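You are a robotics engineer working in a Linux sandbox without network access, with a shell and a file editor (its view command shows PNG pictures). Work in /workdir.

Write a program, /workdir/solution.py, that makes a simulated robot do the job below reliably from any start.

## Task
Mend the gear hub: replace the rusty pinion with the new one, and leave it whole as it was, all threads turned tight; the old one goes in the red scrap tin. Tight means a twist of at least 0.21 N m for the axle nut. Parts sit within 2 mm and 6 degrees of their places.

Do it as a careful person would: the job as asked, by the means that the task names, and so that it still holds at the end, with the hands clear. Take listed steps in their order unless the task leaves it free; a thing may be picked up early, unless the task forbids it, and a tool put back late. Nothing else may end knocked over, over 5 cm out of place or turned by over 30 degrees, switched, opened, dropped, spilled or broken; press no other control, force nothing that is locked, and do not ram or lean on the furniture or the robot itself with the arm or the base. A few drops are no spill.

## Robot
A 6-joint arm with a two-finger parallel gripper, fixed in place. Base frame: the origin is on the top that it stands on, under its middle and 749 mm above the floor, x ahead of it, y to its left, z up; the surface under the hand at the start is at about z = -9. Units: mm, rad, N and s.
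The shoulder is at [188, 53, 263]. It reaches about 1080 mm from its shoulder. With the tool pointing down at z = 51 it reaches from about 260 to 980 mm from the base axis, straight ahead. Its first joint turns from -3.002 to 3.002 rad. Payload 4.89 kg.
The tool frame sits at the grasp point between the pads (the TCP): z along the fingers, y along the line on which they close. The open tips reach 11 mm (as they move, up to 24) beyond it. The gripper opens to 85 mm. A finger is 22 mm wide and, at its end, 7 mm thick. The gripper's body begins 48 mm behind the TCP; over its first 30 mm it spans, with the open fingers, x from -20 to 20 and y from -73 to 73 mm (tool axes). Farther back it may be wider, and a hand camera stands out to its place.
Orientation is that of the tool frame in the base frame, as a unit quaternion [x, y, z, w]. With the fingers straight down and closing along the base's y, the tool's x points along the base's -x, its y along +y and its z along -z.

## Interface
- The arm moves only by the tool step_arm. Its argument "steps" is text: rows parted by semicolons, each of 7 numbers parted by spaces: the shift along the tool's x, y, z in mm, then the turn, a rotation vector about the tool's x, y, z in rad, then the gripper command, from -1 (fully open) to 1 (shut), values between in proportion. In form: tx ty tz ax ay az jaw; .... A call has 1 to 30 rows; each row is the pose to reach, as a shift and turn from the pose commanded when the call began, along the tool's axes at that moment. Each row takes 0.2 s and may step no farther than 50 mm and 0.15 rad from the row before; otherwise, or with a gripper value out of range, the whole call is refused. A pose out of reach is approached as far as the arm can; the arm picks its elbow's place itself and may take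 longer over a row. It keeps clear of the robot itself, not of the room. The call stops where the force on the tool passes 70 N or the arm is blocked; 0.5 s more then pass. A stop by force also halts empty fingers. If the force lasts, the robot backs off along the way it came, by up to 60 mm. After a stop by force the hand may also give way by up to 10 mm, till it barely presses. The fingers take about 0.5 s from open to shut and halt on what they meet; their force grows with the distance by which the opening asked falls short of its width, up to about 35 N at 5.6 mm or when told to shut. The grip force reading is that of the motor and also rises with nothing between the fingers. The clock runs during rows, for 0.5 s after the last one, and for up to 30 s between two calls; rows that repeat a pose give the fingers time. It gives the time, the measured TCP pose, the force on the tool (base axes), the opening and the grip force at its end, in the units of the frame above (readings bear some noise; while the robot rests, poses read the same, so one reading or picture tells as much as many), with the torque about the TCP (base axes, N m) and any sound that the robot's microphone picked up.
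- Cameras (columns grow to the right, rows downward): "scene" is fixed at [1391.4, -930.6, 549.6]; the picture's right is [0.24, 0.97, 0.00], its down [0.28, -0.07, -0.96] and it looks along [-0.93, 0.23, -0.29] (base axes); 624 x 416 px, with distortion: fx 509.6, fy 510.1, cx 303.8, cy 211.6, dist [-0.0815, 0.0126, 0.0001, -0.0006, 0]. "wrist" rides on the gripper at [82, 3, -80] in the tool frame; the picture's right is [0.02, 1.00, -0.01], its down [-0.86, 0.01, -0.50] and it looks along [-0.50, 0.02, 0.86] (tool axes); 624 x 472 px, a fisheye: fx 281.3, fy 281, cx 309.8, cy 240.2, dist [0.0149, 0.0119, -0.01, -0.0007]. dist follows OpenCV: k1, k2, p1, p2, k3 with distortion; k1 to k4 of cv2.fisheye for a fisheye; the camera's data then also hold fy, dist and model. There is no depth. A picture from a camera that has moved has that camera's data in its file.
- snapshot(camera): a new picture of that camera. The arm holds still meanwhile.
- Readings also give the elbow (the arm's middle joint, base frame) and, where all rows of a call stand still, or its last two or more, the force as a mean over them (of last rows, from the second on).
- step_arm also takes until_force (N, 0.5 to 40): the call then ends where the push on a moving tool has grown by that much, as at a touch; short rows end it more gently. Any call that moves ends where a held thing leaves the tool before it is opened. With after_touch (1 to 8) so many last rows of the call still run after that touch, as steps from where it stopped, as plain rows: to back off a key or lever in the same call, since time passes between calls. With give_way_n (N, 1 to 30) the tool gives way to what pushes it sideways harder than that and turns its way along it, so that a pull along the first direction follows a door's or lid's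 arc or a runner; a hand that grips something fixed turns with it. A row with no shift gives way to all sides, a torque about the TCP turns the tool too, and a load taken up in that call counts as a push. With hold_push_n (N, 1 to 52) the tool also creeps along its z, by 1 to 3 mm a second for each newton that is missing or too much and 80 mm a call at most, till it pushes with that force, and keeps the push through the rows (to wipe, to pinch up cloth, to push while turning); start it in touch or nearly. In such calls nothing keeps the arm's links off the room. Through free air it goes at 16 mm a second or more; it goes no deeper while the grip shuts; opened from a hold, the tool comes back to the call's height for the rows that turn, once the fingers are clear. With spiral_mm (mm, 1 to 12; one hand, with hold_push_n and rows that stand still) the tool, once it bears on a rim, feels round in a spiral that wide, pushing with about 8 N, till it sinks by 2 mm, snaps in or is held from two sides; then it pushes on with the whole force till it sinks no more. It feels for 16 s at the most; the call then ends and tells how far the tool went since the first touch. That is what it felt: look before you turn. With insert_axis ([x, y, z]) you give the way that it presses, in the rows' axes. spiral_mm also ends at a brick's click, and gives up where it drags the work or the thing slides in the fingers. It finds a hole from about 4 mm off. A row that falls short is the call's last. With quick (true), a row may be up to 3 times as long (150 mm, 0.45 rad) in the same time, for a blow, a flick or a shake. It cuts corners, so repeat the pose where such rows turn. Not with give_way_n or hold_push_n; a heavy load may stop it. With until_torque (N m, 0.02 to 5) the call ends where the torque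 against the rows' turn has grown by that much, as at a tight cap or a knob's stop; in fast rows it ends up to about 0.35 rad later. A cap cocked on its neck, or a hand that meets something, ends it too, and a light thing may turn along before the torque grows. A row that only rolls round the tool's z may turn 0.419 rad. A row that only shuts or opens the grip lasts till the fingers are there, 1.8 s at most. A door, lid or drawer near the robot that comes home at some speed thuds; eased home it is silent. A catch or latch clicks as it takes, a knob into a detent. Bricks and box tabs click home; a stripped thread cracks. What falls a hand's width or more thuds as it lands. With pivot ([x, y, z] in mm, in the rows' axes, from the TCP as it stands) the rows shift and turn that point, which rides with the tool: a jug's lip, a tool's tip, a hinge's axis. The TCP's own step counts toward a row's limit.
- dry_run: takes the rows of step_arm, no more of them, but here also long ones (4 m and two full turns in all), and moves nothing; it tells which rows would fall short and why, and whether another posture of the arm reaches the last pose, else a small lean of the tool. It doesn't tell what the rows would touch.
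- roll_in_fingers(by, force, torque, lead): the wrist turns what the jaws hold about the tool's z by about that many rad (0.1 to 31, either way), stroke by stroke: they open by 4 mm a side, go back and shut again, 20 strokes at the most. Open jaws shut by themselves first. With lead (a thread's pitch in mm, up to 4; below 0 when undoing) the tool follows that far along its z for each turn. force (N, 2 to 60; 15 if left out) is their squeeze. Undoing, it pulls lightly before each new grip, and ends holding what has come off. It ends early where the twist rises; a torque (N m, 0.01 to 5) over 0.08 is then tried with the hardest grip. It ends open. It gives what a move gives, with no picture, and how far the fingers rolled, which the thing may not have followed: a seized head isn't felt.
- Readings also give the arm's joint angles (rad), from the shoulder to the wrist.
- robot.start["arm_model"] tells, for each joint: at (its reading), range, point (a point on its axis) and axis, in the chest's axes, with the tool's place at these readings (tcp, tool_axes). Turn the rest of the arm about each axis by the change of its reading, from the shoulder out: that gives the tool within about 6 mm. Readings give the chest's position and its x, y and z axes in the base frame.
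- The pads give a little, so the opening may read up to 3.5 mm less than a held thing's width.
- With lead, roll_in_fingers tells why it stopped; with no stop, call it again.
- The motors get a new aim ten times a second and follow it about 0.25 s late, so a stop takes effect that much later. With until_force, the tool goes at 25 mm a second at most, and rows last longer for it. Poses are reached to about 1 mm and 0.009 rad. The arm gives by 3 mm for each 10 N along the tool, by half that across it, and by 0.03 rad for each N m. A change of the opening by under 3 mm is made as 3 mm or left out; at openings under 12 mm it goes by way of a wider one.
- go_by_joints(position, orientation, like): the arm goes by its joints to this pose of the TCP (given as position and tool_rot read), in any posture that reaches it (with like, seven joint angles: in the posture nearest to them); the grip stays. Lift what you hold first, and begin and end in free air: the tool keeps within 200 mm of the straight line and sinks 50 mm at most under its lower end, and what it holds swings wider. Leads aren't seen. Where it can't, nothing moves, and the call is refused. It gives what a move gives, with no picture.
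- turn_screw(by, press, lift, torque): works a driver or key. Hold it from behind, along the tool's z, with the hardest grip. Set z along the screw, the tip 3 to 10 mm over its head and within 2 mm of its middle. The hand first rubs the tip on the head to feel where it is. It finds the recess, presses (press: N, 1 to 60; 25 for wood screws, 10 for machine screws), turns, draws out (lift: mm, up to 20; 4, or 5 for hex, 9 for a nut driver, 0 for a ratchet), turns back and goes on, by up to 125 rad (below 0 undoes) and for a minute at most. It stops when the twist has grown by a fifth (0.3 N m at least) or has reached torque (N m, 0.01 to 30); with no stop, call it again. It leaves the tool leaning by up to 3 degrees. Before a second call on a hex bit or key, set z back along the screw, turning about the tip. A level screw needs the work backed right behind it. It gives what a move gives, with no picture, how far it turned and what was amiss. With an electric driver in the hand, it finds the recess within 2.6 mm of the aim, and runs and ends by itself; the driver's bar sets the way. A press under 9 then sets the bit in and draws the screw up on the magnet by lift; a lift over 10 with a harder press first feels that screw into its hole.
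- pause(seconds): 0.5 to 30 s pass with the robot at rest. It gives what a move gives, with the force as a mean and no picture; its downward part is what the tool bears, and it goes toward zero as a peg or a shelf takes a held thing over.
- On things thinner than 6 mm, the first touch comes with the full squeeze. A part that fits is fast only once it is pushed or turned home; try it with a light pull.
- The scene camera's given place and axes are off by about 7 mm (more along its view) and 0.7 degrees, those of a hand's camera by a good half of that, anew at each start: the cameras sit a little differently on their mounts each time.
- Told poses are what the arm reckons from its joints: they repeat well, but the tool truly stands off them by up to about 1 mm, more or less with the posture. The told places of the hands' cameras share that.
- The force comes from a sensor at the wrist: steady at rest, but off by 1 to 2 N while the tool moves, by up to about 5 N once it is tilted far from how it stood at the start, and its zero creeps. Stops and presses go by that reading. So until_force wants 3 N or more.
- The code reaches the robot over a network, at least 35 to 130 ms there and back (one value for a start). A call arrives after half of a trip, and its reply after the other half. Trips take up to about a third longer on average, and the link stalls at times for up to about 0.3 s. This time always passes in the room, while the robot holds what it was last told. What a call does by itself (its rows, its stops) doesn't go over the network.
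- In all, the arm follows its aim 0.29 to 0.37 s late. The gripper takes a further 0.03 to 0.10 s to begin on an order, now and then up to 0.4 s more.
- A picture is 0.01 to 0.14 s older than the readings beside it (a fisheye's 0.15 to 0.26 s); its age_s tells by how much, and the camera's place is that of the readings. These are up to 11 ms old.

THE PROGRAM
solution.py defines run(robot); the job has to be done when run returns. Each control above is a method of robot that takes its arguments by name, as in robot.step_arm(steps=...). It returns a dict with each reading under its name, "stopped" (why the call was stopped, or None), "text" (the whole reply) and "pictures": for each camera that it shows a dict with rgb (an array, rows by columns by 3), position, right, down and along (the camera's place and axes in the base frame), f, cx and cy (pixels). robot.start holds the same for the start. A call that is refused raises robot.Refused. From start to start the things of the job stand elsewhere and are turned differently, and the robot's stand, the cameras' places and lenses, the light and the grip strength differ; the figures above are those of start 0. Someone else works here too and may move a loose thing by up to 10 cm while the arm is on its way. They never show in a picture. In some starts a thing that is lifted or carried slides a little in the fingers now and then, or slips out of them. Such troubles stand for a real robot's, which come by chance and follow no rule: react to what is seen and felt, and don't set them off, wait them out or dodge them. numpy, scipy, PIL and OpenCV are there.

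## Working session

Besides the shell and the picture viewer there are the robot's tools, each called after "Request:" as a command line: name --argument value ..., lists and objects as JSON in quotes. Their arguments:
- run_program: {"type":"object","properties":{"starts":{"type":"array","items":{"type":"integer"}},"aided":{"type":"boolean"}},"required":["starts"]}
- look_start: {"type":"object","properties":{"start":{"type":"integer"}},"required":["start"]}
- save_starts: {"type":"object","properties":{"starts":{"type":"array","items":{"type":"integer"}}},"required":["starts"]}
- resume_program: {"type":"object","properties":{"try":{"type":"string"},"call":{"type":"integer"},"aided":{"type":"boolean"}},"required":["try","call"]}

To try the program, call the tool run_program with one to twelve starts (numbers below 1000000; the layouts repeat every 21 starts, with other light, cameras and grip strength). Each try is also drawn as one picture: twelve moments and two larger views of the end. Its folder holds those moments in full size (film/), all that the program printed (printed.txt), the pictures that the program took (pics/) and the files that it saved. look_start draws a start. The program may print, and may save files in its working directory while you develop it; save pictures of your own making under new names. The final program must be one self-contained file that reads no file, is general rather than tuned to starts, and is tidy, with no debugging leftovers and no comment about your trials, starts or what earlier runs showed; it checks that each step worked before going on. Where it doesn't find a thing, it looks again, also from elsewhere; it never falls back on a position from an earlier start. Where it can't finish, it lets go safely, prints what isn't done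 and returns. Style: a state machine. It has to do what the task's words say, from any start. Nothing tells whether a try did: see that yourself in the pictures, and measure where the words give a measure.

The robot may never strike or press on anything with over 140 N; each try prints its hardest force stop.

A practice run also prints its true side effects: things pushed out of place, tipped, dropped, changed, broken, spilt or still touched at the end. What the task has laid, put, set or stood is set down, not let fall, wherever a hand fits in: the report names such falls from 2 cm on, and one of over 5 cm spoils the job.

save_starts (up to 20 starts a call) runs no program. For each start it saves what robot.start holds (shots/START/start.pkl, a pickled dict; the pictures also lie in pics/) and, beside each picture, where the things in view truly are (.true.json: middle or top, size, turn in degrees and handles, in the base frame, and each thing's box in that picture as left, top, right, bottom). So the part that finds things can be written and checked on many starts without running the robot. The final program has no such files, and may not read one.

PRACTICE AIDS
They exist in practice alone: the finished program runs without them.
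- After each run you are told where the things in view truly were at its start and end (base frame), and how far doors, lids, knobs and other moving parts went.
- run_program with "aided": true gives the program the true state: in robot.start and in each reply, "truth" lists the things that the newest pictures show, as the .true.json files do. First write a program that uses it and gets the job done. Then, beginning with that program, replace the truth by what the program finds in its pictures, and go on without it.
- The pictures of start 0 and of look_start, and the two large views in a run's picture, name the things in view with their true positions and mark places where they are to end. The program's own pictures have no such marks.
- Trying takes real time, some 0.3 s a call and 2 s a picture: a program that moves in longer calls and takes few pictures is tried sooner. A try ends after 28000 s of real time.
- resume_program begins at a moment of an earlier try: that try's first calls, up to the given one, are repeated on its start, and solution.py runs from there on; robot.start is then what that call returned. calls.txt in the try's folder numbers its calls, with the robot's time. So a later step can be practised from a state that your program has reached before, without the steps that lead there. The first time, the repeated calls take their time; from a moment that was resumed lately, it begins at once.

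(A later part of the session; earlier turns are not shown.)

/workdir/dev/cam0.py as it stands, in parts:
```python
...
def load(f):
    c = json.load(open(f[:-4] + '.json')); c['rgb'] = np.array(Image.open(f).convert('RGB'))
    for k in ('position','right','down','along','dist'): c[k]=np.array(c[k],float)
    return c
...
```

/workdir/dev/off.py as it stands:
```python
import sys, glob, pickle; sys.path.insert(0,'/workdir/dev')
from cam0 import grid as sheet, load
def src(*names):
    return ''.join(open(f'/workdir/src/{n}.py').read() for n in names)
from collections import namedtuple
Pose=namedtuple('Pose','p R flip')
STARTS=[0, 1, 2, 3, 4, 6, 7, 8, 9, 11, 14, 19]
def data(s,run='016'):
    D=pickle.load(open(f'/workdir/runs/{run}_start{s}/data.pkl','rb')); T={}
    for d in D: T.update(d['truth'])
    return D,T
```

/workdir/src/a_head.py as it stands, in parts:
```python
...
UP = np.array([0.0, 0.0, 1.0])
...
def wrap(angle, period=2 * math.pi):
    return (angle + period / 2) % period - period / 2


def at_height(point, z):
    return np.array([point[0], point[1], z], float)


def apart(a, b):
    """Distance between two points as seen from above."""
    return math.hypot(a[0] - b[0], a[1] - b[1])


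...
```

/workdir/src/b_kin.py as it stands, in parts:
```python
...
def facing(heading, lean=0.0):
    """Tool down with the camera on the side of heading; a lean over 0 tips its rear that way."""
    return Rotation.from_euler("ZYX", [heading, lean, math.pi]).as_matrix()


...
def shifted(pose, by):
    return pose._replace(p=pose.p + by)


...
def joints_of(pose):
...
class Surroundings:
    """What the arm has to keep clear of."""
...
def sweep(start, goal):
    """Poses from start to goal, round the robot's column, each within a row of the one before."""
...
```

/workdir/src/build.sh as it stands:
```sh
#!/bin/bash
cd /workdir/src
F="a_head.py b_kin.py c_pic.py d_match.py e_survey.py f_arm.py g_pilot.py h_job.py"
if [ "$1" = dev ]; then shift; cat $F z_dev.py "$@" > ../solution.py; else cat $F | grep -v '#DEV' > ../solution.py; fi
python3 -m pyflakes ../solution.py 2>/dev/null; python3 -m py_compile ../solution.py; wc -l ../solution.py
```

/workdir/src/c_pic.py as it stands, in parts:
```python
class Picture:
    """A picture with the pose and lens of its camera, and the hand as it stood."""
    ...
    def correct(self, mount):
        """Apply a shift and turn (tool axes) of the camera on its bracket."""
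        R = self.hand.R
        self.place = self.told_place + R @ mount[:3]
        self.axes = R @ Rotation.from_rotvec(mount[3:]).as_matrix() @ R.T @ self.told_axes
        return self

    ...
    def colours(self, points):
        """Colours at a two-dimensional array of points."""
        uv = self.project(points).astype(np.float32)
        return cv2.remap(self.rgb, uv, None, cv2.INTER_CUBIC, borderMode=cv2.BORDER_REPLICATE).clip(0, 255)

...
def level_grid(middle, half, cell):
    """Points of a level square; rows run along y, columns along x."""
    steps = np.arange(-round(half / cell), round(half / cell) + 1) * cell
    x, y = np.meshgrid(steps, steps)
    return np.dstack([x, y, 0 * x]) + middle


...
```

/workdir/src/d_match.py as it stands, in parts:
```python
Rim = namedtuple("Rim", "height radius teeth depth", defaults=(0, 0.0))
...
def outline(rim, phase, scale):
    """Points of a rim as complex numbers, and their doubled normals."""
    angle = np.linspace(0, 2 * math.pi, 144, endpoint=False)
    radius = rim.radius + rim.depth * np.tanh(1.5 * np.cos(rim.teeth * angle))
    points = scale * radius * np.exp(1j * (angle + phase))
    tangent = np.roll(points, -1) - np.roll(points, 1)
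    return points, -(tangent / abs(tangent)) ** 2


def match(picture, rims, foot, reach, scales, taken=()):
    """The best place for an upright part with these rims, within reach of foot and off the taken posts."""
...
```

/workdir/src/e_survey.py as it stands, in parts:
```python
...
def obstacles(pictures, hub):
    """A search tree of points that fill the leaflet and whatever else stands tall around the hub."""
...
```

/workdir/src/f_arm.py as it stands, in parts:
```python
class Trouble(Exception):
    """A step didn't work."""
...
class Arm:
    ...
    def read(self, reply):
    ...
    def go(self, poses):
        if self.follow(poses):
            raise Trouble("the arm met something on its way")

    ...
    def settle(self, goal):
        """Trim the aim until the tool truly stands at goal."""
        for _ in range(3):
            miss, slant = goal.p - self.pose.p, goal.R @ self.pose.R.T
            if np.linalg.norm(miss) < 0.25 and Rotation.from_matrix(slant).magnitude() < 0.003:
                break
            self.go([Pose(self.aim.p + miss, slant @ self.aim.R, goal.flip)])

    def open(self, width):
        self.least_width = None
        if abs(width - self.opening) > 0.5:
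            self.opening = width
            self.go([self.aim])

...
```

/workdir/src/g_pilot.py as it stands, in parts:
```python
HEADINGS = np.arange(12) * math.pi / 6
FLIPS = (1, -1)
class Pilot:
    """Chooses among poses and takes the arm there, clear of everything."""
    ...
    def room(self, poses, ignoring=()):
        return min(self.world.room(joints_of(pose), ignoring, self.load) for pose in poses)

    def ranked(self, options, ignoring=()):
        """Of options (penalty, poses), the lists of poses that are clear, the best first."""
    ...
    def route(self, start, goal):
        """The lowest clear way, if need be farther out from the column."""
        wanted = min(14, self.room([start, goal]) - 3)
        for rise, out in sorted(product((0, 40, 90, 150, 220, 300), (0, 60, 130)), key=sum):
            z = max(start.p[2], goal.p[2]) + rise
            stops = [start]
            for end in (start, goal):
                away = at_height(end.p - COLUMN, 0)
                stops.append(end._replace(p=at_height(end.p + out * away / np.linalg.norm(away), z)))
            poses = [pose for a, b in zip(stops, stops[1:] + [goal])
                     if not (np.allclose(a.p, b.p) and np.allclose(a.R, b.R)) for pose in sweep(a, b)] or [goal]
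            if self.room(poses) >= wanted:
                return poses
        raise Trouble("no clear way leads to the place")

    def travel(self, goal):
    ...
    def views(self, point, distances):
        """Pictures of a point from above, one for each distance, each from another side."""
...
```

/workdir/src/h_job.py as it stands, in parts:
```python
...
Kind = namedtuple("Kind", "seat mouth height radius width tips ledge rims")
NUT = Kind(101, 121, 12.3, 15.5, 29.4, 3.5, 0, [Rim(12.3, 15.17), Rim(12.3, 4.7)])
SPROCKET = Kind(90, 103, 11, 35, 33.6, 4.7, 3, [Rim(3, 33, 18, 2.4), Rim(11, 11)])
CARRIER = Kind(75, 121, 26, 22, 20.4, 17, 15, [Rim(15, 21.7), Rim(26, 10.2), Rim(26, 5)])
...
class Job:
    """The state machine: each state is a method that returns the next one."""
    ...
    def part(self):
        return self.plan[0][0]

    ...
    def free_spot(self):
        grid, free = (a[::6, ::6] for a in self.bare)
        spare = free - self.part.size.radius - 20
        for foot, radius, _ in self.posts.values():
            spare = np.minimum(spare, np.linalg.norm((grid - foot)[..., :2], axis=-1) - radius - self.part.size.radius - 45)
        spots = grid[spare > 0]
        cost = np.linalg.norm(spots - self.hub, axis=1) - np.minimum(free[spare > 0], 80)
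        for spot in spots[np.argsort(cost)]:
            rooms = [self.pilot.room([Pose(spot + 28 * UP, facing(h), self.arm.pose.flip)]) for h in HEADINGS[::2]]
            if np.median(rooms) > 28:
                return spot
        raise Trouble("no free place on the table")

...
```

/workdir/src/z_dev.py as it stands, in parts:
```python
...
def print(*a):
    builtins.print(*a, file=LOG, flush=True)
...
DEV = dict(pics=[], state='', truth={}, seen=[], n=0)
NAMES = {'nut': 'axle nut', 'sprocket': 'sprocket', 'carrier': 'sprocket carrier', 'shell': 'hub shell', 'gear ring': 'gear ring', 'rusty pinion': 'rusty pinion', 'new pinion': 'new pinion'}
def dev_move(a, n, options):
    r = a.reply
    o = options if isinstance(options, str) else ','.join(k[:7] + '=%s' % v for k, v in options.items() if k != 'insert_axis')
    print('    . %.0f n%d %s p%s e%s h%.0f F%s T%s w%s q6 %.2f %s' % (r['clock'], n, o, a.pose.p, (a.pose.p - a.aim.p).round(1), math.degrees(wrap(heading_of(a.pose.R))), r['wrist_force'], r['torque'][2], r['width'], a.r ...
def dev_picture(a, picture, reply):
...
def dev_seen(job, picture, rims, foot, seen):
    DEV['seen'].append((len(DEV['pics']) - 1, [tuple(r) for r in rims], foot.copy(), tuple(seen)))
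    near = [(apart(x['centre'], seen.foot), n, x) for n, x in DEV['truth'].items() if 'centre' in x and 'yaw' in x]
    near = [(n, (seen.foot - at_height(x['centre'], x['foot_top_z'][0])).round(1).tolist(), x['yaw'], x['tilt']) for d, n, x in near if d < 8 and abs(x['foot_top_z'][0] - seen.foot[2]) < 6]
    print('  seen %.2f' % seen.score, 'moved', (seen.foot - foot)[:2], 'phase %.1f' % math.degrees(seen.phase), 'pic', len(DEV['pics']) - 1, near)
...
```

```bash
cd /workdir/dev && cat > ld.py <<'E'
exec(open('/workdir/dev/off.py').read())
exec(src('a_head','b_kin','c_pic','d_match','e_survey','f_arm','g_pilot','h_job'))
np.set_printoptions(suppress=True, precision=2, linewidth=220)
def dev(run,s):
    D=pickle.load(open(f'/workdir/runs/{run:03d}_start{s}/dev.pkl','rb')); return D
def pic(D,i):
    d=D['pics'][i]; c=dict(d['cam']); c['rgb']=cv2.imdecode(d['png'],1)
    return Picture(c,Pose(*d['hand']),d['w']).correct(d['mount'])
def tfoot(D,i,name):
    x=D['pics'][i]['truth'][name]; return at_height(x['centre'],x['foot_top_z'][0])
def save(im,out='/tmp/v.png'):
    cv2.imwrite(out,np.uint8(np.clip(im,0,255))[...,::-1])
E
cat > t1.py <<'E'
exec(open('ld.py').read())
D=dev(17,1)
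print(D['pics'][17]['truth']['sprocket'])
ims=[]
for i in (17,18):
    p=pic(D,i); f=tfoot(D,i,'sprocket')
    ims.append(np.hstack([p.rgb[:, :], cv2.resize(p.colours(level_grid(f+3*UP,55,0.2)),(472,472))]))
save(np.vstack(ims))
E
python3 t1.py; ls ../runs
```

```text
{'name': 'sprocket', 'centre': [322.0, -155.0, 93.0], 'size': [70.0, 70.0, 11.0], 'yaw': -138.0, 'tilt': 0, 'foot_top_z': [87.0, 98.0]}
002_start3
003_start3
004_start10
005_start10
006_start10
007_start10
008_start10
009_start10
010_start10
011_start10
012_start10
013_start10
014_start10
014_start15
016_start0
016_start1
016_start11
016_start14
016_start19
016_start2
016_start3
016_start4
016_start6
016_start7
016_start8
016_start9
017_start0
017_start1
017_start4
017_start8
```

View /tmp/v.png

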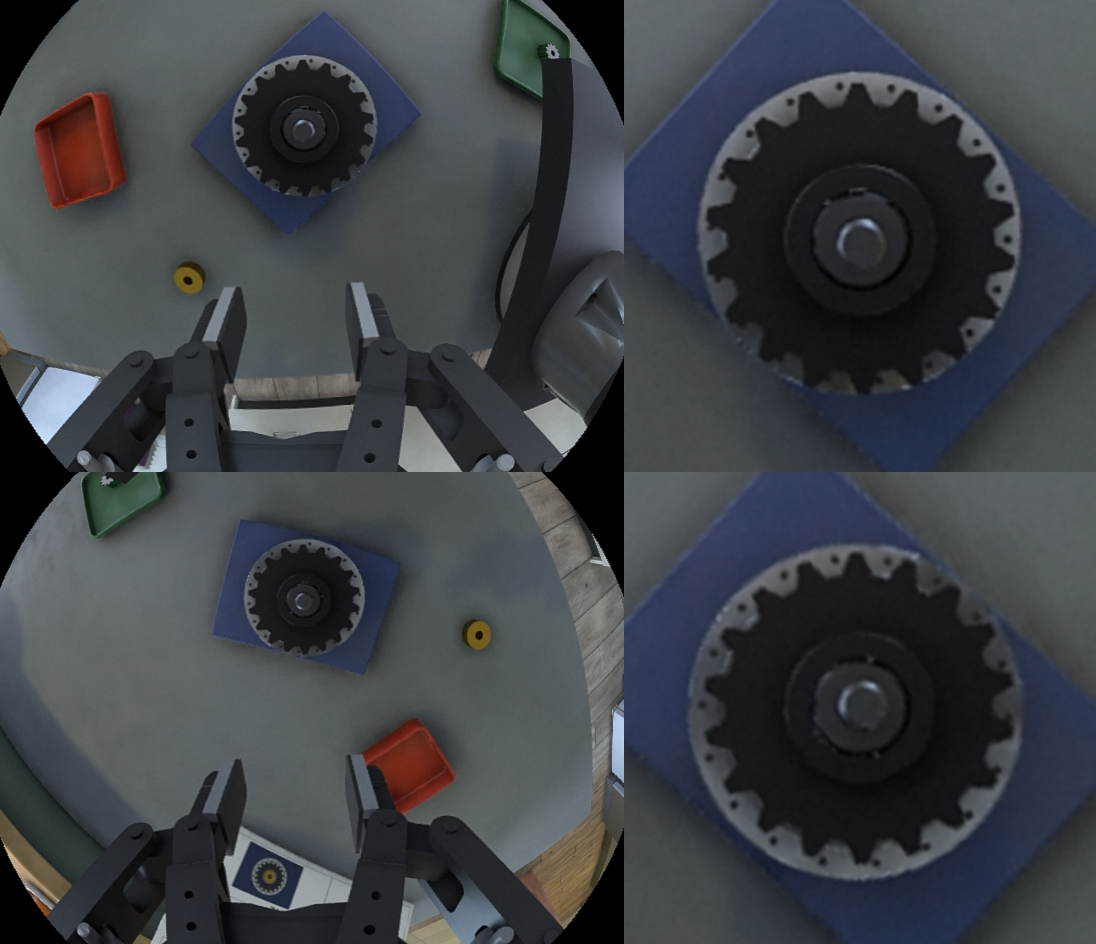

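```bash
cd /workdir/dev && cat > t2.py <<'E'
exec(open('ld.py').read())
D=dev(17,0)
mount=D['pics'][-1]['mount']
survey=[pic(D,i).correct(mount) for i in range(3,11)]
hub=D['hub']
W=Surroundings(); W.table=hub[2]; W.fixed=obstacles(survey,hub); W.posts['hub']=(hub,47,126)
start=Pose(*D['pics'][-1]['hand'])
class A: pass
a=A(); a.pose=start; a.aim=start; a.roll=joints_of(start)[5]
P=Pilot.__new__(Pilot); P.arm=a; P.world=W; P.load=[np.array([15*math.cos(h),15*math.sin(h),27]) for h in HEADINGS[::2]]
spot=at_height(start.p+start.R@[75,0,0],hub[2])
print(spot, P.room([start]))
opts=[]
for h,fl in product(HEADINGS,FLIPS):
    R=facing(h); g=Pose(spot-R@[0,0,27],R,fl); opts.append((0,[shifted(g,50*UP),g]))
    if fl==1: print(round(h,2), P.room(opts[-1][1]), joints_of(g))
hov=P.ranked(opts)[0][0]
print(hov.p,hov.flip, joints_of(hov), joints_of(start))
print([round(P.room([p])) for p in sweep(start,hov._replace(p=at_height(hov.p,start.p[2])))])
P.route(start,hov)
E
python3 t2.py
```

```text
leaflet 677 135.0 78 [109. 494.]
[ -11.4  -638.05  -10.49] 24.21375974395265
0.0 17.33936960194687 [-1.89  0.76  1.74  2.5   1.57  1.25]
0.52 2.6687568490191538 [-1.89  0.76  1.74  2.5   1.57  0.73]
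1.05 17.33936960194687 [-1.89  0.76  1.74  2.5   1.57  0.2 ]
1.57 17.33936960194687 [-1.89  0.76  1.74  2.5   1.57 -0.32]
2.09 17.33936960194687 [-1.89  0.76  1.74  2.5   1.57 -0.85]
2.62 17.33936960194687 [-1.89  0.76  1.74  2.5   1.57 -1.37]
3.14 17.33936960194687 [-1.89  0.76  1.74  2.5   1.57 -1.89]
3.67 17.33936960194687 [-1.89  0.76  1.74  2.5   1.57 -2.42]
4.19 17.33936960194687 [-1.89  0.76  1.74  2.5   1.57 -2.94]
4.71 17.33936960194687 [-1.89  0.76  1.74  2.5   1.57  2.82]
5.24 17.33936960194687 [-1.89  0.76  1.74  2.5   1.57  2.3 ]
5.76 17.33936960194687 [-1.89  0.76  1.74  2.5   1.57  1.77]
[ -11.4  -638.05   66.51] 1 [-1.89  0.67  1.73  2.4   1.57 -1.89] [-1.78  0.59  1.73  2.32  1.57 -1.78]
[23, 14, 6]Traceback (most recent call last):
  File "/workdir/dev/t2.py", line 20, in <module>
    P.route(start,hov)
    ~~~~~~~^^^^^^^^^^^
  File "<string>", line 626, in route
Trouble: no clear way leads to the place
```

```bash
cd /workdir/dev && sed -i '$d' t2.py && cat >> t2.py <<'E'
for z in (20,66,80,108,130,150,200,250):
    p=hov._replace(p=at_height(hov.p,z)); F=W.fixed; r=P.room([p]); W.fixed=None; r2=P.room([p]); W.fixed=F; print(z,r,r2)
X=F.data; d=np.linalg.norm(X[:,:2]-hov.p[:2],axis=1); print(X[d<135][:40])
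E
python3 t2.py | tail -32
```

```text
leaflet 677 135.0 78 [109. 494.]
[ -11.4  -638.05  -10.49] 24.21375974395265
0.0 17.33936960194687 [-1.89  0.76  1.74  2.5   1.57  1.25]
0.52 2.6687568490191538 [-1.89  0.76  1.74  2.5   1.57  0.73]
1.05 17.33936960194687 [-1.89  0.76  1.74  2.5   1.57  0.2 ]
1.57 17.33936960194687 [-1.89  0.76  1.74  2.5   1.57 -0.32]
2.09 17.33936960194687 [-1.89  0.76  1.74  2.5   1.57 -0.85]
2.62 17.33936960194687 [-1.89  0.76  1.74  2.5   1.57 -1.37]
3.14 17.33936960194687 [-1.89  0.76  1.74  2.5   1.57 -1.89]
3.67 17.33936960194687 [-1.89  0.76  1.74  2.5   1.57 -2.42]
4.19 17.33936960194687 [-1.89  0.76  1.74  2.5   1.57 -2.94]
4.71 17.33936960194687 [-1.89  0.76  1.74  2.5   1.57  2.82]
5.24 17.33936960194687 [-1.89  0.76  1.74  2.5   1.57  2.3 ]
5.76 17.33936960194687 [-1.89  0.76  1.74  2.5   1.57  1.77]
[ -11.4  -638.05   66.51] 1 [-1.89  0.67  1.73  2.4   1.57 -1.89] [-1.78  0.59  1.73  2.32  1.57 -1.78]
[23, 14, 6]
20 34.60945455326369 34.60945455326369
66 17.50259350288374 17.50259350288374
80 13.227440056799168 13.227440056799168
108 6.3762815598907565 6.3762815598907565
130 2.769658201907859 2.769658201907859
150 0.9082293728697266 0.9082293728697266
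200 1.59184694154483 1.59184694154483
250 7.407247500868337 7.407247500868337
[]
```

View /workdir/runs/017_start0/film.png

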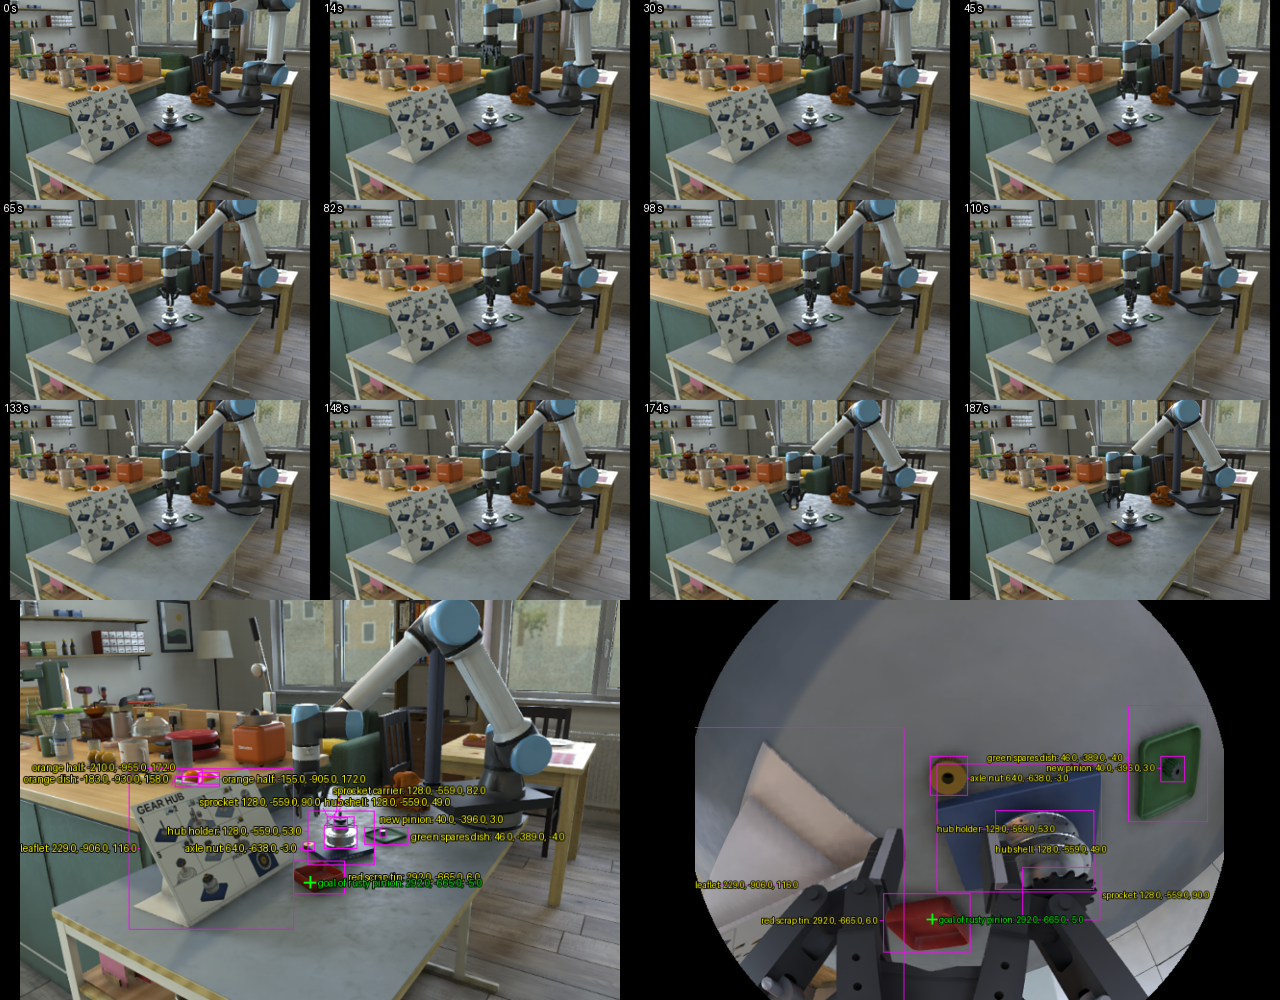

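```bash
cd /workdir/dev && cat > t3.py <<'E'
exec(open('ld.py').read())
# mean polar image of sprocket, folded by tooth
out=[]
for s in (1,4,8):
    D=dev(17,s); sc=D['scale']
    p=pic(D,17); hubxy=D['seen'][0][3][1]
    f=at_height(hubxy,D['hub'][2]+93*sc); yaw=math.radians(D['pics'][17]['truth']['sprocket']['yaw'])
    r=np.arange(26,38,0.05); a=np.radians(np.arange(-20,20,0.1))
    im=np.mean([p.colours(f+sc*r[:,None,None]*np.stack([np.cos(a+yaw+k*math.pi/9),np.sin(a+yaw+k*math.pi/9),0*a],-1)) for k in range(18)],0)
    g=im.mean(-1); lo=g[:20].mean(); hi=g[150:190].max()
    e=np.array([r[np.argmax(c>(lo+hi)/2)] for c in g.T]); print(s,e[::10])
    out.append(im*2)
save(np.vstack(out))
E
python3 t3.py
```

```text
1 [31.95 32.65 33.75 34.8  35.75 36.5  36.6  36.6  36.55 36.45 35.6  34.45 33.45 32.55 31.9  31.8  31.8  31.8  31.8  31.8  31.95 32.65 33.75 34.8  35.75 36.5  36.6  36.6  36.55 36.45 35.6  34.45 33.45 32.55 31.9  31.8
 31.8  31.8  31.8  31.8 ]
4 [32.2  32.75 33.6  34.65 35.85 36.65 36.75 36.75 36.75 36.65 35.8  34.6  33.45 32.7  32.   31.8  31.85 31.9  31.9  31.95 32.2  32.75 33.6  34.65 35.85 36.65 36.75 36.75 36.75 36.65 35.8  34.6  33.45 32.7  32.   31.8
 31.85 31.9  31.9  31.95]
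8 [32.95 33.95 35.05 35.9  36.3  36.5  36.6  36.6  36.35 35.65 34.6  33.7  32.7  32.3  32.05 32.05 32.05 32.05 32.05 32.25 32.95 33.95 35.05 35.9  36.3  36.5  36.6  36.6  36.35 35.65 34.6  33.7  32.7  32.3  32.05 32.05
 32.05 32.05 32.05 32.25]
```

```bash
cd /workdir/src && python3 - <<'E'
import re
def sub(f,a,b,n=1):
    s=open(f).read(); assert s.count(a)>=1,(f,a); open(f,'w').write(s.replace(a,b))
sub('d_match.py',"    radius = rim.radius + rim.depth * np.tanh(1.5 * np.cos(rim.teeth * angle))\n","    radius = rim.radius + np.interp(abs(wrap(rim.teeth * angle)), [0.6, 2.2], [rim.depth, -rim.depth])\n")
sub('d_match.py',"2 * math.pi, 144,","2 * math.pi, 216,")
sub('h_job.py',"SPROCKET = Kind(90, 103, 11, 35, 33.6, 4.7, 3, [Rim(3, 33, 18, 2.4), Rim(11, 11)])","SPROCKET = Kind(90, 103, 11, 37, 33.6, 4.7, 3, [Rim(3, 34.2, 18, 2.4)])")
sub('h_job.py',"""            rooms = [self.pilot.room([Pose(spot + 28 * UP, facing(h), self.arm.pose.flip)]) for h in HEADINGS[::2]]
""","""            rooms = [self.pilot.room([Pose(spot + z * UP, facing(h), self.arm.pose.flip) for z in (28, 100, 180)])
                     for h in HEADINGS[::2]]
""")
sub('g_pilot.py',"""        wanted = min(14, self.room([start, goal]) - 3)
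""","""        wanted, routes = min(14, self.room([start, goal]) - 3), []
""")
sub('g_pilot.py',"""            if self.room(poses) >= wanted:
                return poses
        raise Trouble("no clear way leads to the place")
""","""            routes.append((self.room(poses), poses))
            if routes[-1][0] >= wanted:
                return poses
        room, poses = max(routes, key=lambda r: r[0])
        if room < 0:
            raise Trouble("no clear way leads to the place")
        return poses
""")
sub('g_pilot.py',"""sorted(product((0, 40, 90, 150, 220, 300), (0, 60, 130)), key=sum)""","""sorted(product((0, 40, 90, 150, 220, 300), (0, 60, 130)), key=sum)""")
sub('f_arm.py',"""            if np.linalg.norm(miss) < 0.25 and Rotation.from_matrix(slant).magnitude() < 0.003:
                break
            self.go([Pose(self.aim.p + miss, slant @ self.aim.R, goal.flip)])""","""            if apart(goal.p, self.pose.p) < 0.45 and abs(miss[2]) < 0.8 and Rotation.from_matrix(slant).magnitude() < 0.008:
                break
            self.go([Pose(self.aim.p + miss, slant @ self.aim.R, goal.flip)])""")
sub('z_dev.py',"h%.0f F%s","r%.0f h%.0f F%s")
sub('z_dev.py',"(a.pose.p - a.aim.p).round(1), ","(a.pose.p - a.aim.p).round(1), 1000 * Rotation.from_matrix(a.pose.R @ a.aim.R.T).magnitude(), ")
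sub('z_dev.py',"(r['stopped'] or '')[:60]","(r['stopped'] or '').replace('stopped in ', '').replace('the force on the tool changed by as much as', 'force')[:50]")
open('y_cheat.py','w').write('''
SURE = 0.0
def _sight(self, rims, foot, height, taken=()):
    for k in range(2):
        picture = next(self.pilot.views(at_height(foot, self.hub[2] + height), [150]))
        name = 'hub holder' if apart(foot, self.hub) < 1 else NAMES[self.part.name]
        x = DEV['truth'].get(name)
        true = at_height(x['centre'], foot[2]) if x else foot
        seen = match(picture, rims, true, 2, [self.scale])
        dev_seen(self, picture, rims, foot, seen)
        if apart(true, foot) < 15: break
        foot = true
    if name == 'hub holder' and apart(true, foot) < 1.3: seen = seen._replace(foot=foot)
    return seen, picture
Job.sight = _sight
_slid = Job.has_slid
Job.has_slid = lambda self, picture: _slid(self, picture) and False
''')
E
./build.sh dev y_cheat.py
```

```text
1346 ../solution.py
```

Request:
run_program --starts '[0,8,1]' --aided true

```text
start 0: the program ran to its end; ended at 738 s after 438 calls; force stops 0; side effects: none; picture: runs/018_start0/film.png
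truly, at the start (base frame, mm): hub holder middle [128.0, -559.0, 53.0], turned 106.0 degrees; new pinion middle [40.0, -396.0, 3.0], turned -83.0 degrees; hub shell middle [128.0, -559.0, 49.0], turned 106.0 degrees; sprocket middle [128.0, -559.0, 90.0], turned 106.0 degrees; axle nut middle [128.0, -559.0, 103.0], turned -88.0 degrees; hub scrap top [292.0, -665.0, -5.0], turned 111.0 degrees; red scrap tin middle [292.0, -665.0, 6.0], turned 111.0 degrees
truly, at the end (base frame, mm): hub holder middle [128.0, -559.0, 53.0], turned 106.0 degrees; hub shell middle [128.0, -559.0, 49.0], turned 106.0 degrees; sprocket middle [128.0, -559.0, 90.0], turned 85.0 degrees; axle nut middle [128.0, -559.0, 102.0], turned 12.0 degrees; rusty pinion middle [291.0, -667.0, 3.0], turned 121.0 degrees; hub scrap top [292.0, -665.0, -5.0], turned 111.0 degrees; green spares dish middle [46.0, -389.0, -4.0], turned 113.0 degrees; red scrap tin middle [292.0, -665.0, 6.0], turned 111.0 degrees; leaflet middle [229.0, -906.0, 116.0], turned 135.0 degrees; orange half middle [-155.0, -905.0, 172.0], turned -173.0 degrees
left [] clock 737.6

start 8: the program ran to its end; ended at 776 s after 500 calls; force stops 0; side effects: none; picture: runs/018_start8/film.png
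truly, at the start (base frame, mm): hub holder middle [484.0, -507.0, 53.0], turned -8.0 degrees; new pinion middle [736.0, -457.0, 5.0], turned -109.0 degrees; hub shell middle [484.0, -507.0, 49.0], turned -8.0 degrees; sprocket middle [484.0, -507.0, 88.0], turned -8.0 degrees; axle nut middle [484.0, -507.0, 99.0], turned -8.0 degrees; hub scrap top [292.0, -395.0, -3.0], turned -2.0 degrees; leaflet middle [321.0, -184.0, 120.0], turned 4.0 degrees; red scrap tin middle [292.0, -395.0, 8.0], turned -2.0 degrees
truly, at the end (base frame, mm): hub holder middle [484.0, -507.0, 53.0], turned -8.0 degrees; hub shell middle [484.0, -507.0, 49.0], turned -9.0 degrees; sprocket middle [484.0, -507.0, 88.0], turned -9.0 degrees; axle nut middle [484.0, -507.0, 99.0], turned -114.0 degrees; rusty pinion middle [291.0, -396.0, 5.0], turned -46.0 degrees; hub scrap top [292.0, -395.0, -3.0], turned -2.0 degrees; red scrap tin middle [292.0, -395.0, 8.0], turned -2.0 degrees; green spares dish middle [716.0, -456.0, -1.0], turned 29.0 degrees; leaflet middle [321.0, -184.0, 120.0], turned 4.0 degrees
left [] clock 775.6

start 1: the program ran to its end; ended at 319 s after 191 calls; force stops 0; side effects: none; picture: runs/018_start1/film.png
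truly, at the start (base frame, mm): hub holder middle [322.0, -155.0, 57.0], turned -138.0 degrees; new pinion middle [84.0, -243.0, 9.0], turned -60.0 degrees; hub shell middle [322.0, -155.0, 53.0], turned -138.0 degrees; sprocket middle [322.0, -155.0, 93.0], turned -138.0 degrees; axle nut middle [322.0, -155.0, 105.0], turned 20.0 degrees; hub scrap top [541.0, -159.0, 1.0], turned -174.0 degrees; green spares dish middle [96.0, -242.0, 3.0], turned 166.0 degrees; orange half middle [416.0, -701.0, 179.0], turned -122.0 degrees
truly, at the end (base frame, mm): 
left [('sprocket', 'table'), ('carrier', 'table')] clock 318.7
```

```bash
cd /workdir/runs; grep -v '^    \.' 018_start0/log.txt | grep -v '^== \(grasp\|lift\)' | cut -c1-230 | tail -n +14; echo; grep -v '^    \.' 018_start1/log.txt | cut -c1-230 | tail -n +20 | head -40
```

```text
== locate nut
  seen 0.74 moved [-0.1   0.03] phase -0.5 pic 15 [('axle nut', [-0.9, 0.3, -0.6], -88.0, 0)]
== unscrew nut
== park nut
  true in hand [ 0.2  -0.29 -1.17] tilt 0 yaw 152.0
down 0.6
== locate sprocket
  seen 0.58 moved [0.11 0.05] phase 12.1 pic 17 [('sprocket', [-0.7, 0.3, -1.0], 106.0, 0)]
== park sprocket
  true in hand [-0.49 -0.46 -1.38] tilt 0 yaw 136.0
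down 0.59
== locate carrier
  seen 0.46 moved [0.7  0.38] phase 0.1 pic 19 [('sprocket carrier', [-0.1, 0.7, -0.6], 106.0, 0)]
== park carrier
  true in hand [-0.64 -0.41 -0.97] tilt 0 yaw 135.0
down 0.39
== locate shell
  seen 0.70 moved [0.08 0.33] phase 0.9 pic 21 [('hub shell', [-0.7, 0.6, -1.4], 106.0, 0)]
== park shell
  true in hand [-0.91 -0.32 -1.07] tilt 0 yaw 135.0
down 0.3
== locate gear ring
  seen 0.58 moved [-0.15  0.37] phase -0.3 pic 23 [('gear ring', [-0.9, 0.7, -1.1], 106.0, 0)]
== park gear ring
  true in hand [-0.45  0.27 -1.99] tilt 0 yaw 136.0
down -0.22
== locate rusty pinion
  seen 0.43 moved [0.78 0.29] phase 1.2 pic 25 [('hub holder', [-0.0, 0.6, -1.6], 106.0, 0)]
seats [134.94 254.94 374.94] [np.float64(0.65), np.float64(0.69), np.float64(0.49)] [np.float64(25.4), np.float64(25.9), np.float64(24.8)] [array([-0.03,  0.04]), array([0.25, 0.29]), array([-0.2 ,  0.41])] [0.9  0.9  2.04]
== scrap rusty pinion
  true in hand [-1.41  0.61 -0.06] tilt 11 yaw 121.0
red score 0.68
down 0.08
red score 0.66
== locate new pinion
  seen 0.71 moved [-7.43 -7.95] phase 16.9 pic 28 [('new pinion', [-0.8, 0.2, -1.6], -83.0, 0)]
green score 0.68
== park new pinion
  true in hand [2.87 0.29 2.14] tilt 20 yaw -55.0
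down 0.4
== locate new pinion
  seen 0.65 moved [-0.08  0.18] phase 14.7 pic 30 [('new pinion', [-0.8, -0.7, -1.6], -55.0, 0)]
== fit new pinion
  true in hand [-2.53 -0.19  1.42] tilt 11 yaw -55.0
  seen 0.42 moved [ 0.19 -0.54] phase 1.0 pic 31 [('hub holder', [-0.6, -0.2, -1.6], 106.0, 0)]
seats [135.01 255.01 375.01] [np.float64(0.67), np.float64(0.68), np.float64(0.14)] [np.float64(25.5), np.float64(25.5), np.float64(16.8)] [array([-0.02,  0.02]), array([0.23, 0.38]), array([-1.07,  0.1 ])] [0.9  0.9  0.93]
in hand new pinion 0.27 [-3.46 -0.22 -0.01] 0.3
== check_seat new pinion
  seen 0.41 moved [ 1.05 -0.37] phase -0.4 pic 32 [('hub holder', [0.3, -0.1, -1.6], 106.0, 0)]
seats [ 15.69 135.69 255.69] [np.float64(0.71), np.float64(0.41), np.float64(0.49)] [np.float64(25.9), np.float64(25.2), np.float64(25.3)] [array([0.05, 0.01]), array([0.59, 0.05]), array([0.39, 0.24])] [0.9  0.9  0.94]
== locate gear ring
  seen 0.58 moved [ 0.38 -0.17] phase -0.3 pic 33 [('gear ring', [0.1, -0.7, -1.6], 136.0, 0)]
== fit gear ring
  true in hand [ 0.51  0.65 -1.67] tilt 1 yaw 136.0
  seen 0.39 moved [1.15 0.02] phase 0.7 pic 34 [('hub holder', [0.4, 0.3, -1.6], 106.0, 0)]
in hand gear ring 0.39 [-2.63 -0.16 -0.01] -31.4
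== check_seat gear ring
felt -0.34
== locate shell
  seen 0.46 moved [0.47 0.15] phase -2.1 pic 35 [('hub shell', [-0.4, 0.2, -1.6], 135.0, 0)]
== fit shell
  true in hand [ 0.53 -0.02 -1.06] tilt 0 yaw 135.0
  seen 0.48 moved [-0.37 -0.12] phase -0.2 pic 36 [('gear ring', [-0.2, 0.2, -1.1], 106.0, 0)]
in hand shell 0.39 [-1.2 -0.3  0. ] -28.7
== check_seat shell
felt 1.6
check_seat: the shell doesn't sit right
== back_off shell
== locate shell
  seen 0.61 moved [-0.23 -0.29] phase 1.2 pic 37 [('hub shell', [-0.0, 0.0, -1.4], 105.0, 0)]
== fit shell
  true in hand [-0.03  0.15 -0.97] tilt 0 yaw 105.0
  seen 0.47 moved [-0.37 -0.16] phase -0.1 pic 38 [('gear ring', [-0.2, 0.1, -1.1], 106.0, 0)]
in hand shell 0.35 [-1.72 -0.21  0.  ] 1.1
== check_seat shell
felt 1.3
== locate carrier
  seen 0.49 moved [0.85 0.08] phase -0.5 pic 39 [('sprocket carrier', [0.3, -0.2, -1.6], 135.0, 0)]
== fit carrier
  true in hand [ 0.54  0.84 -0.67] tilt 0 yaw 105.0
  seen 0.60 moved [ 0.3  -0.38] phase 0.6 pic 40 [('hub shell', [-0.5, -0.1, -1.4], 106.0, 0)]
in hand carrier 0.39 [-1.75  0.05  0.01] 0.2
== check_seat carrier
felt 0.86
== locate sprocket
  seen 0.66 moved [ 0.34 -0.06] phase 2.4 pic 41 [('sprocket', [-0.2, 0.0, -1.6], 76.0, 0)]
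== fit sprocket
  true in hand [ 0.71  0.54 -1.47] tilt 0 yaw 76.0
  seen 0.48 moved [ 0.87 -0.57] phase 0.0 pic 42 [('sprocket carrier', [1.1, -0.3, -0.6], 106.0, 0)]
in hand sprocket 0.27 [ 0.89 -0.07 -0.  ] -0.6
== check_seat sprocket
felt 0.57
== locate nut
  seen 0.75 moved [0.06 0.19] phase -2.0 pic 43 [('axle nut', [-0.5, -0.4, -1.6], 122.0, 0)]
== fit nut
  true in hand [ 0.09  0.54 -1.66] tilt 0 yaw 122.0
  seen 0.57 moved [ 0.77 -0.1 ] phase 11.7 pic 44 [('sprocket', [-0.0, 0.2, -1.0], 85.0, 0)]
in hand nut 0.62 [-1.29 -0.1   0.  ] 149.0
== tighten nut
== check_nut nut
felt 0.66
== leave
The hub is mended: new pinion in, nut tight, the rusty pinion in the tin.

  true in hand [-0.1   0.24  0.23] tilt 0 yaw -154.0
down -0.07
== locate sprocket
  seen 0.63 moved [0.07 0.05] phase 8.9 pic 17 [('sprocket', [0.1, 0.6, -0.5], -138.0, 0)]
== grasp sprocket
== lift sprocket
== park sprocket
park: the part left the fingers
== search sprocket
== locate sprocket
  seen 0.04 moved [-1.71 -0.86] phase 17.4 pic 18 []
== grasp sprocket
grasp: the fingers met something beside the sprocket
== back_off sprocket
== locate sprocket
  seen 0.04 moved [-1.72  0.29] phase 10.0 pic 19 []
== grasp sprocket
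grasp: the fingers met something beside the sprocket
== back_off sprocket
== locate sprocket
  seen 0.04 moved [2.07 1.45] phase 12.5 pic 20 []
== grasp sprocket
grasp: the fingers met something beside the sprocket
== back_off sprocket
== locate sprocket
  seen 0.04 moved [1.9  2.12] phase 10.4 pic 21 []
== grasp sprocket
grasp: the fingers met something beside the sprocket
== back_off sprocket
== locate sprocket
  seen 0.07 moved [1.41 1.39] phase 11.2 pic 22 []
== grasp sprocket
grasp: the fingers met something beside the sprocket
== back_off sprocket
== locate sprocket
  seen 0.05 moved [ 0.41 -0.02] phase 10.1 pic 23 []
== grasp sprocket
grasp: the fingers met something beside the sprocket
== back_off sprocket
== locate sprocket
```

```bash
cd /workdir/runs; grep -n -A28 '^== grasp sprocket' 018_start1/log.txt | head -42 | cut -c1-200; grep -n -B2 -A3 "left the tool" 018_start1/calls.txt | cut -c1-600 | head; ls 018_start1 018_start1/film
```

```text
116:== grasp sprocket
117-    . 184 n4  p[ 321.7 -155.   159.3] e[-0.3 -0.5  0.5] r12 h-90 F[-0.6, 0.3, -0.2] T0.0 w44.3 q6 -2.57 
118-    . 187 n7 until_f=8 p[ 322.1 -155.3  127.2] e[ 0.1 -0.8  0.4] r11 h-90 F[-0.6, -0.7, -0.1] T0.0 w44.3 q6 -2.57 
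119-    . 188 n1  p[ 321.9 -155.1  127.1] e[-0.1 -1.4  0.6] r6 h-90 F[-0.2, -0.3, 0.0] T0.0 w44.3 q6 -2.56 
120-    . 189 n1  p[ 321.6 -153.5  126.2] e[-0.5 -0.4 -0. ] r5 h-90 F[-0.2, -1.3, 0.1] T0.0 w44.3 q6 -2.56 
121-    . 190 n1  p[ 322.5 -154.6  127.4] e[-0.1 -0.5  0.5] r5 h-90 F[-0.4, -1.2, -0.5] T0.0 w44.3 q6 -2.56 
122-    . 192 n7 until_f=5 p[ 322.6 -154.4  114.5] e[ 0.  -0.3 -0.1] r5 h-90 F[-0.1, -0.9, 0.4] T0.0 w44.3 q6 -2.56 
123-    . 193 n1  p[ 321.7 -155.1  114.2] e[-0.3 -0.9 -0.4] r2 h-90 F[-0.4, -0.3, 0.9] T0.01 w44.3 q6 -2.56 
124-    . 194 n1  p[ 321.9 -154.1  115.2] e[-0.5 -0.5  0.2] r6 h-90 F[-0.3, -0.6, 0.4] T0.0 w44.3 q6 -2.57 
125-    . 195 n1  p[ 321.6 -154.   115.2] e[-0.8 -0.4  0.2] r3 h-90 F[-0.3, -0.7, 0.5] T-0.01 w32.7 q6 -2.57 
126-== lift sprocket
127-    . 197 n4 until_f=12 p[ 322.  -154.3  121.3] e[-0.4 -0.7  0.3] r3 h-90 F[-0.8, -0.9, -1.8] T0.0 w32.7 q6 -2.56 
128-    . 200 n9 until_f=20 p[ 322.  -153.8  163.7] e[-0.4 -0.2 -0.2] r3 h-90 F[-0.7, -0.8, -2.2] T-0.01 w32.7 q6 -2.56 
129-== park sprocket
130-    . 201 n6  p[ 366.  -235.2  163.7] e[0. 0. 0.] r0 h-112 F[-0.8, -0.4, 0.4] T-0.01 w0.0 q6 -2.20 row 4: the held thing left the tool; the commanded
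131-park: the part left the fingers
132-== search sprocket
133-    . 202 n1  p[ 366.  -235.2  163.6] e[ 0.   0.  -0.1] r2 h-112 F[-0.6, -0.2, 0.2] T-0.01 w44.8 q6 -2.20 
134-== locate sprocket
135-    . 206 n12  p[ 435.9 -242.4   87.9] e[-0.   0.  -0.1] r7 h-180 F[-0.4, -0.6, 0.2] T0.01 w44.8 q6 -0.88 
136-  seen 0.04 moved [-1.71 -0.86] phase 17.4 pic 18 []
137:== grasp sprocket
138-    . 208 n4  p[ 363.2 -236.1   76.2] e[-0.7  0.3  0.3] r6 h-180 F[0.3, -0.9, 0.1] T0.0 w44.8 q6 -1.02 
139-    . 210 n8 until_f=8 p[ 363.9 -236.3   36.9] e[-0.   0.1  0. ] r6 h-180 F[-0.3, -0.5, 0.0] T0.0 w44.8 q6 -1.02 
140-    . 211 n7 until_f=5 p[ 364.  -236.3   36.5] e[0. 0. 0.] r0 h-180 F[-0.6, -0.8, 0.5] T0.01 w44.8 q6 -1.02 row 3: force was asked; the commanded pose now lie
141-grasp: the fingers met something beside the sprocket
142-== back_off sprocket
143-    . 217 n25 until_f=20 p[ 363.5 -235.6  159.1] e[-0.5  0.7 -0.4] r3 h-180 F[-0.1, -0.6, -0.8] T-0.03 w44.8 q6 -1.02 
144-== locate sprocket
145-    . 219 n6  p[ 434.1 -243.4   88.1] e[-0.1 -0.1  0.1] r8 h180 F[-0.5, -1.0, 0.2] T0.0 w44.8 q6 -0.88 
146-  seen 0.04 moved [-1.72  0.29] phase 10.0 pic 19 []
147:== grasp sprocket
148-    . 221 n4  p[ 362.1 -236.2   76.2] e[-0.1 -0.1  0.3] r8 h180 F[-0.5, -0.7, -0.3] T-0.01 w44.8 q6 -1.02 
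149-    . 223 n8 until_f=8 p[ 362.2 -235.9   37.2] e[-0.   0.2  0.3] r8 h180 F[-0.9, -0.3, 0.2] T0.0 w44.8 q6 -1.02 
150-    . 224 n1  p[ 362.3 -236.1   37.2] e[0.1 0.3 0.7] r3 h-180 F[-0.7, -0.4, -0.4] T0.0 w44.8 q6 -1.02 
151-    . 226 n7 until_f=5 p[ 362.4 -236.3   36.3] e[0. 0. 0.] r0 h-180 F[0.0, -0.9, 0.4] T0.0 w44.8 q6 -1.02 row 3: force was asked; the commanded pose now lie
152-grasp: the fingers met something beside the sprocket
153-== back_off sprocket
154-    . 231 n25 until_f=20 p[ 361.8 -235.6  159.5] e[-0.6  0.7  0. ] r4 h-180 F[-1.3, -0.3, -0.2] T-0.02 w44.8 q6 -1.02 
155-== locate sprocket
156-    . 233 n6  p[ 432.4 -242.8   88.8] e[-0.1  0.2  0.8] r6 h-180 F[-0.2, -0.7, -0.3] T0.0 w44.8 q6 -0.89 
157-  seen 0.04 moved [2.07 1.45] phase 12.5 pic 20 []
018_start1:
calls.txt
dev.pkl
film
film.png
log.txt
pics
printed.txt
solution.py

018_start1/film:
00_0s.png
01_19s.png
02_46s.png
03_63s.png
04_83s.png
05_108s.png
06_127s.png
07_158s.png
08_189s.png
09_223s.png
10_278s.png
11_319s.png
```

View /workdir/runs/018_start1/film.png

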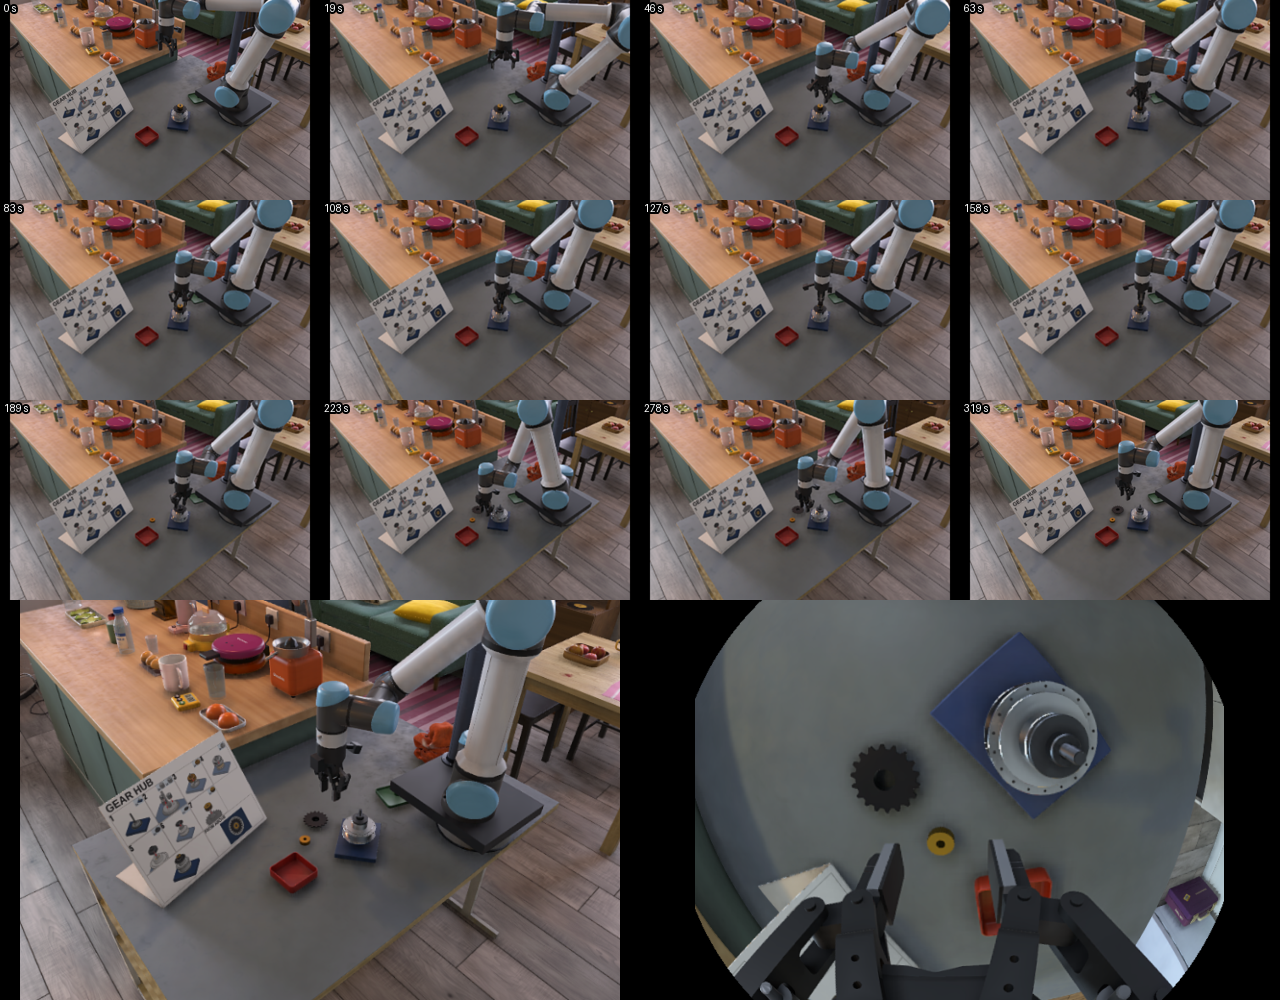

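```bash
cd /workdir/dev && cat > t1.py <<'E'
exec(open('ld.py').read())
D=dev(18,1)
for i in (18,19,20,25): print(D['pics'][i]['truth'].keys(), D['pics'][i]['truth'].get('sprocket'))
save(np.hstack([pic(D,18).rgb,pic(D,25).rgb]))
E
python3 t1.py; grep -n "" ../runs/018_start1/calls.txt | sed -n 120,126p | cut -c1-200
```

```text
dict_keys([]) None
dict_keys([]) None
dict_keys([]) None
dict_keys([]) None
120:120 192.6 s step_arm
121:121 193.6 s step_arm
122:122 195.4 s step_arm
123:123 197.0 s step_arm
124:124 199.5 s step_arm
125:125 200.9 s step_arm
126:126 202.3 s step_arm
```

View /tmp/v.png

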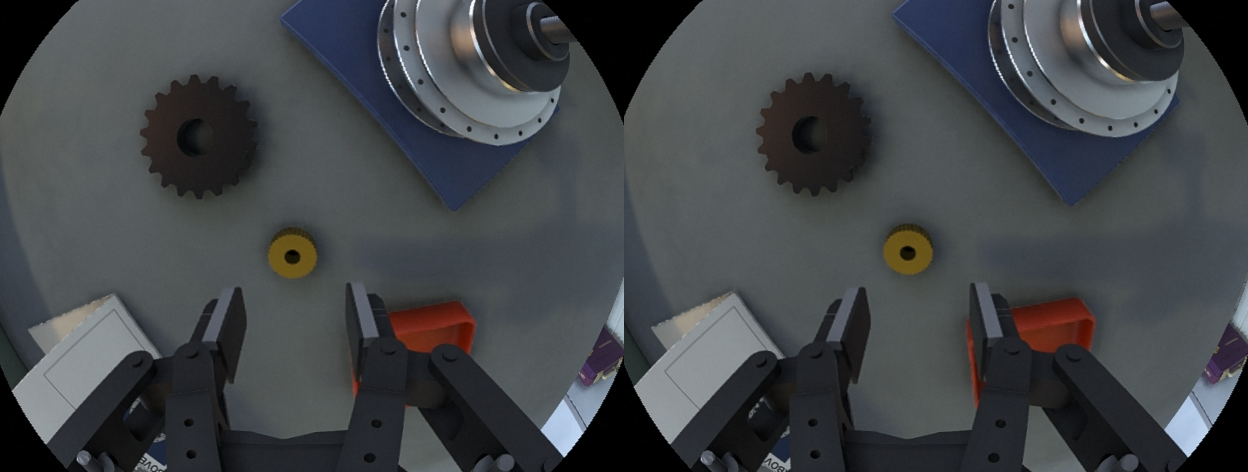

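```bash
cd /workdir/dev && cat > t1.py <<'E'
exec(open('ld.py').read())
D=dev(18,0)
ims=[pic(D,i).rgb[20:400,120:500] for i in (19,21,23,25,33,35,39,41,34,36,40,31)]
save(np.vstack([np.hstack(ims[k:k+4]) for k in (0,4,8)]))
E
python3 t1.py
```

```text
(no output)
```

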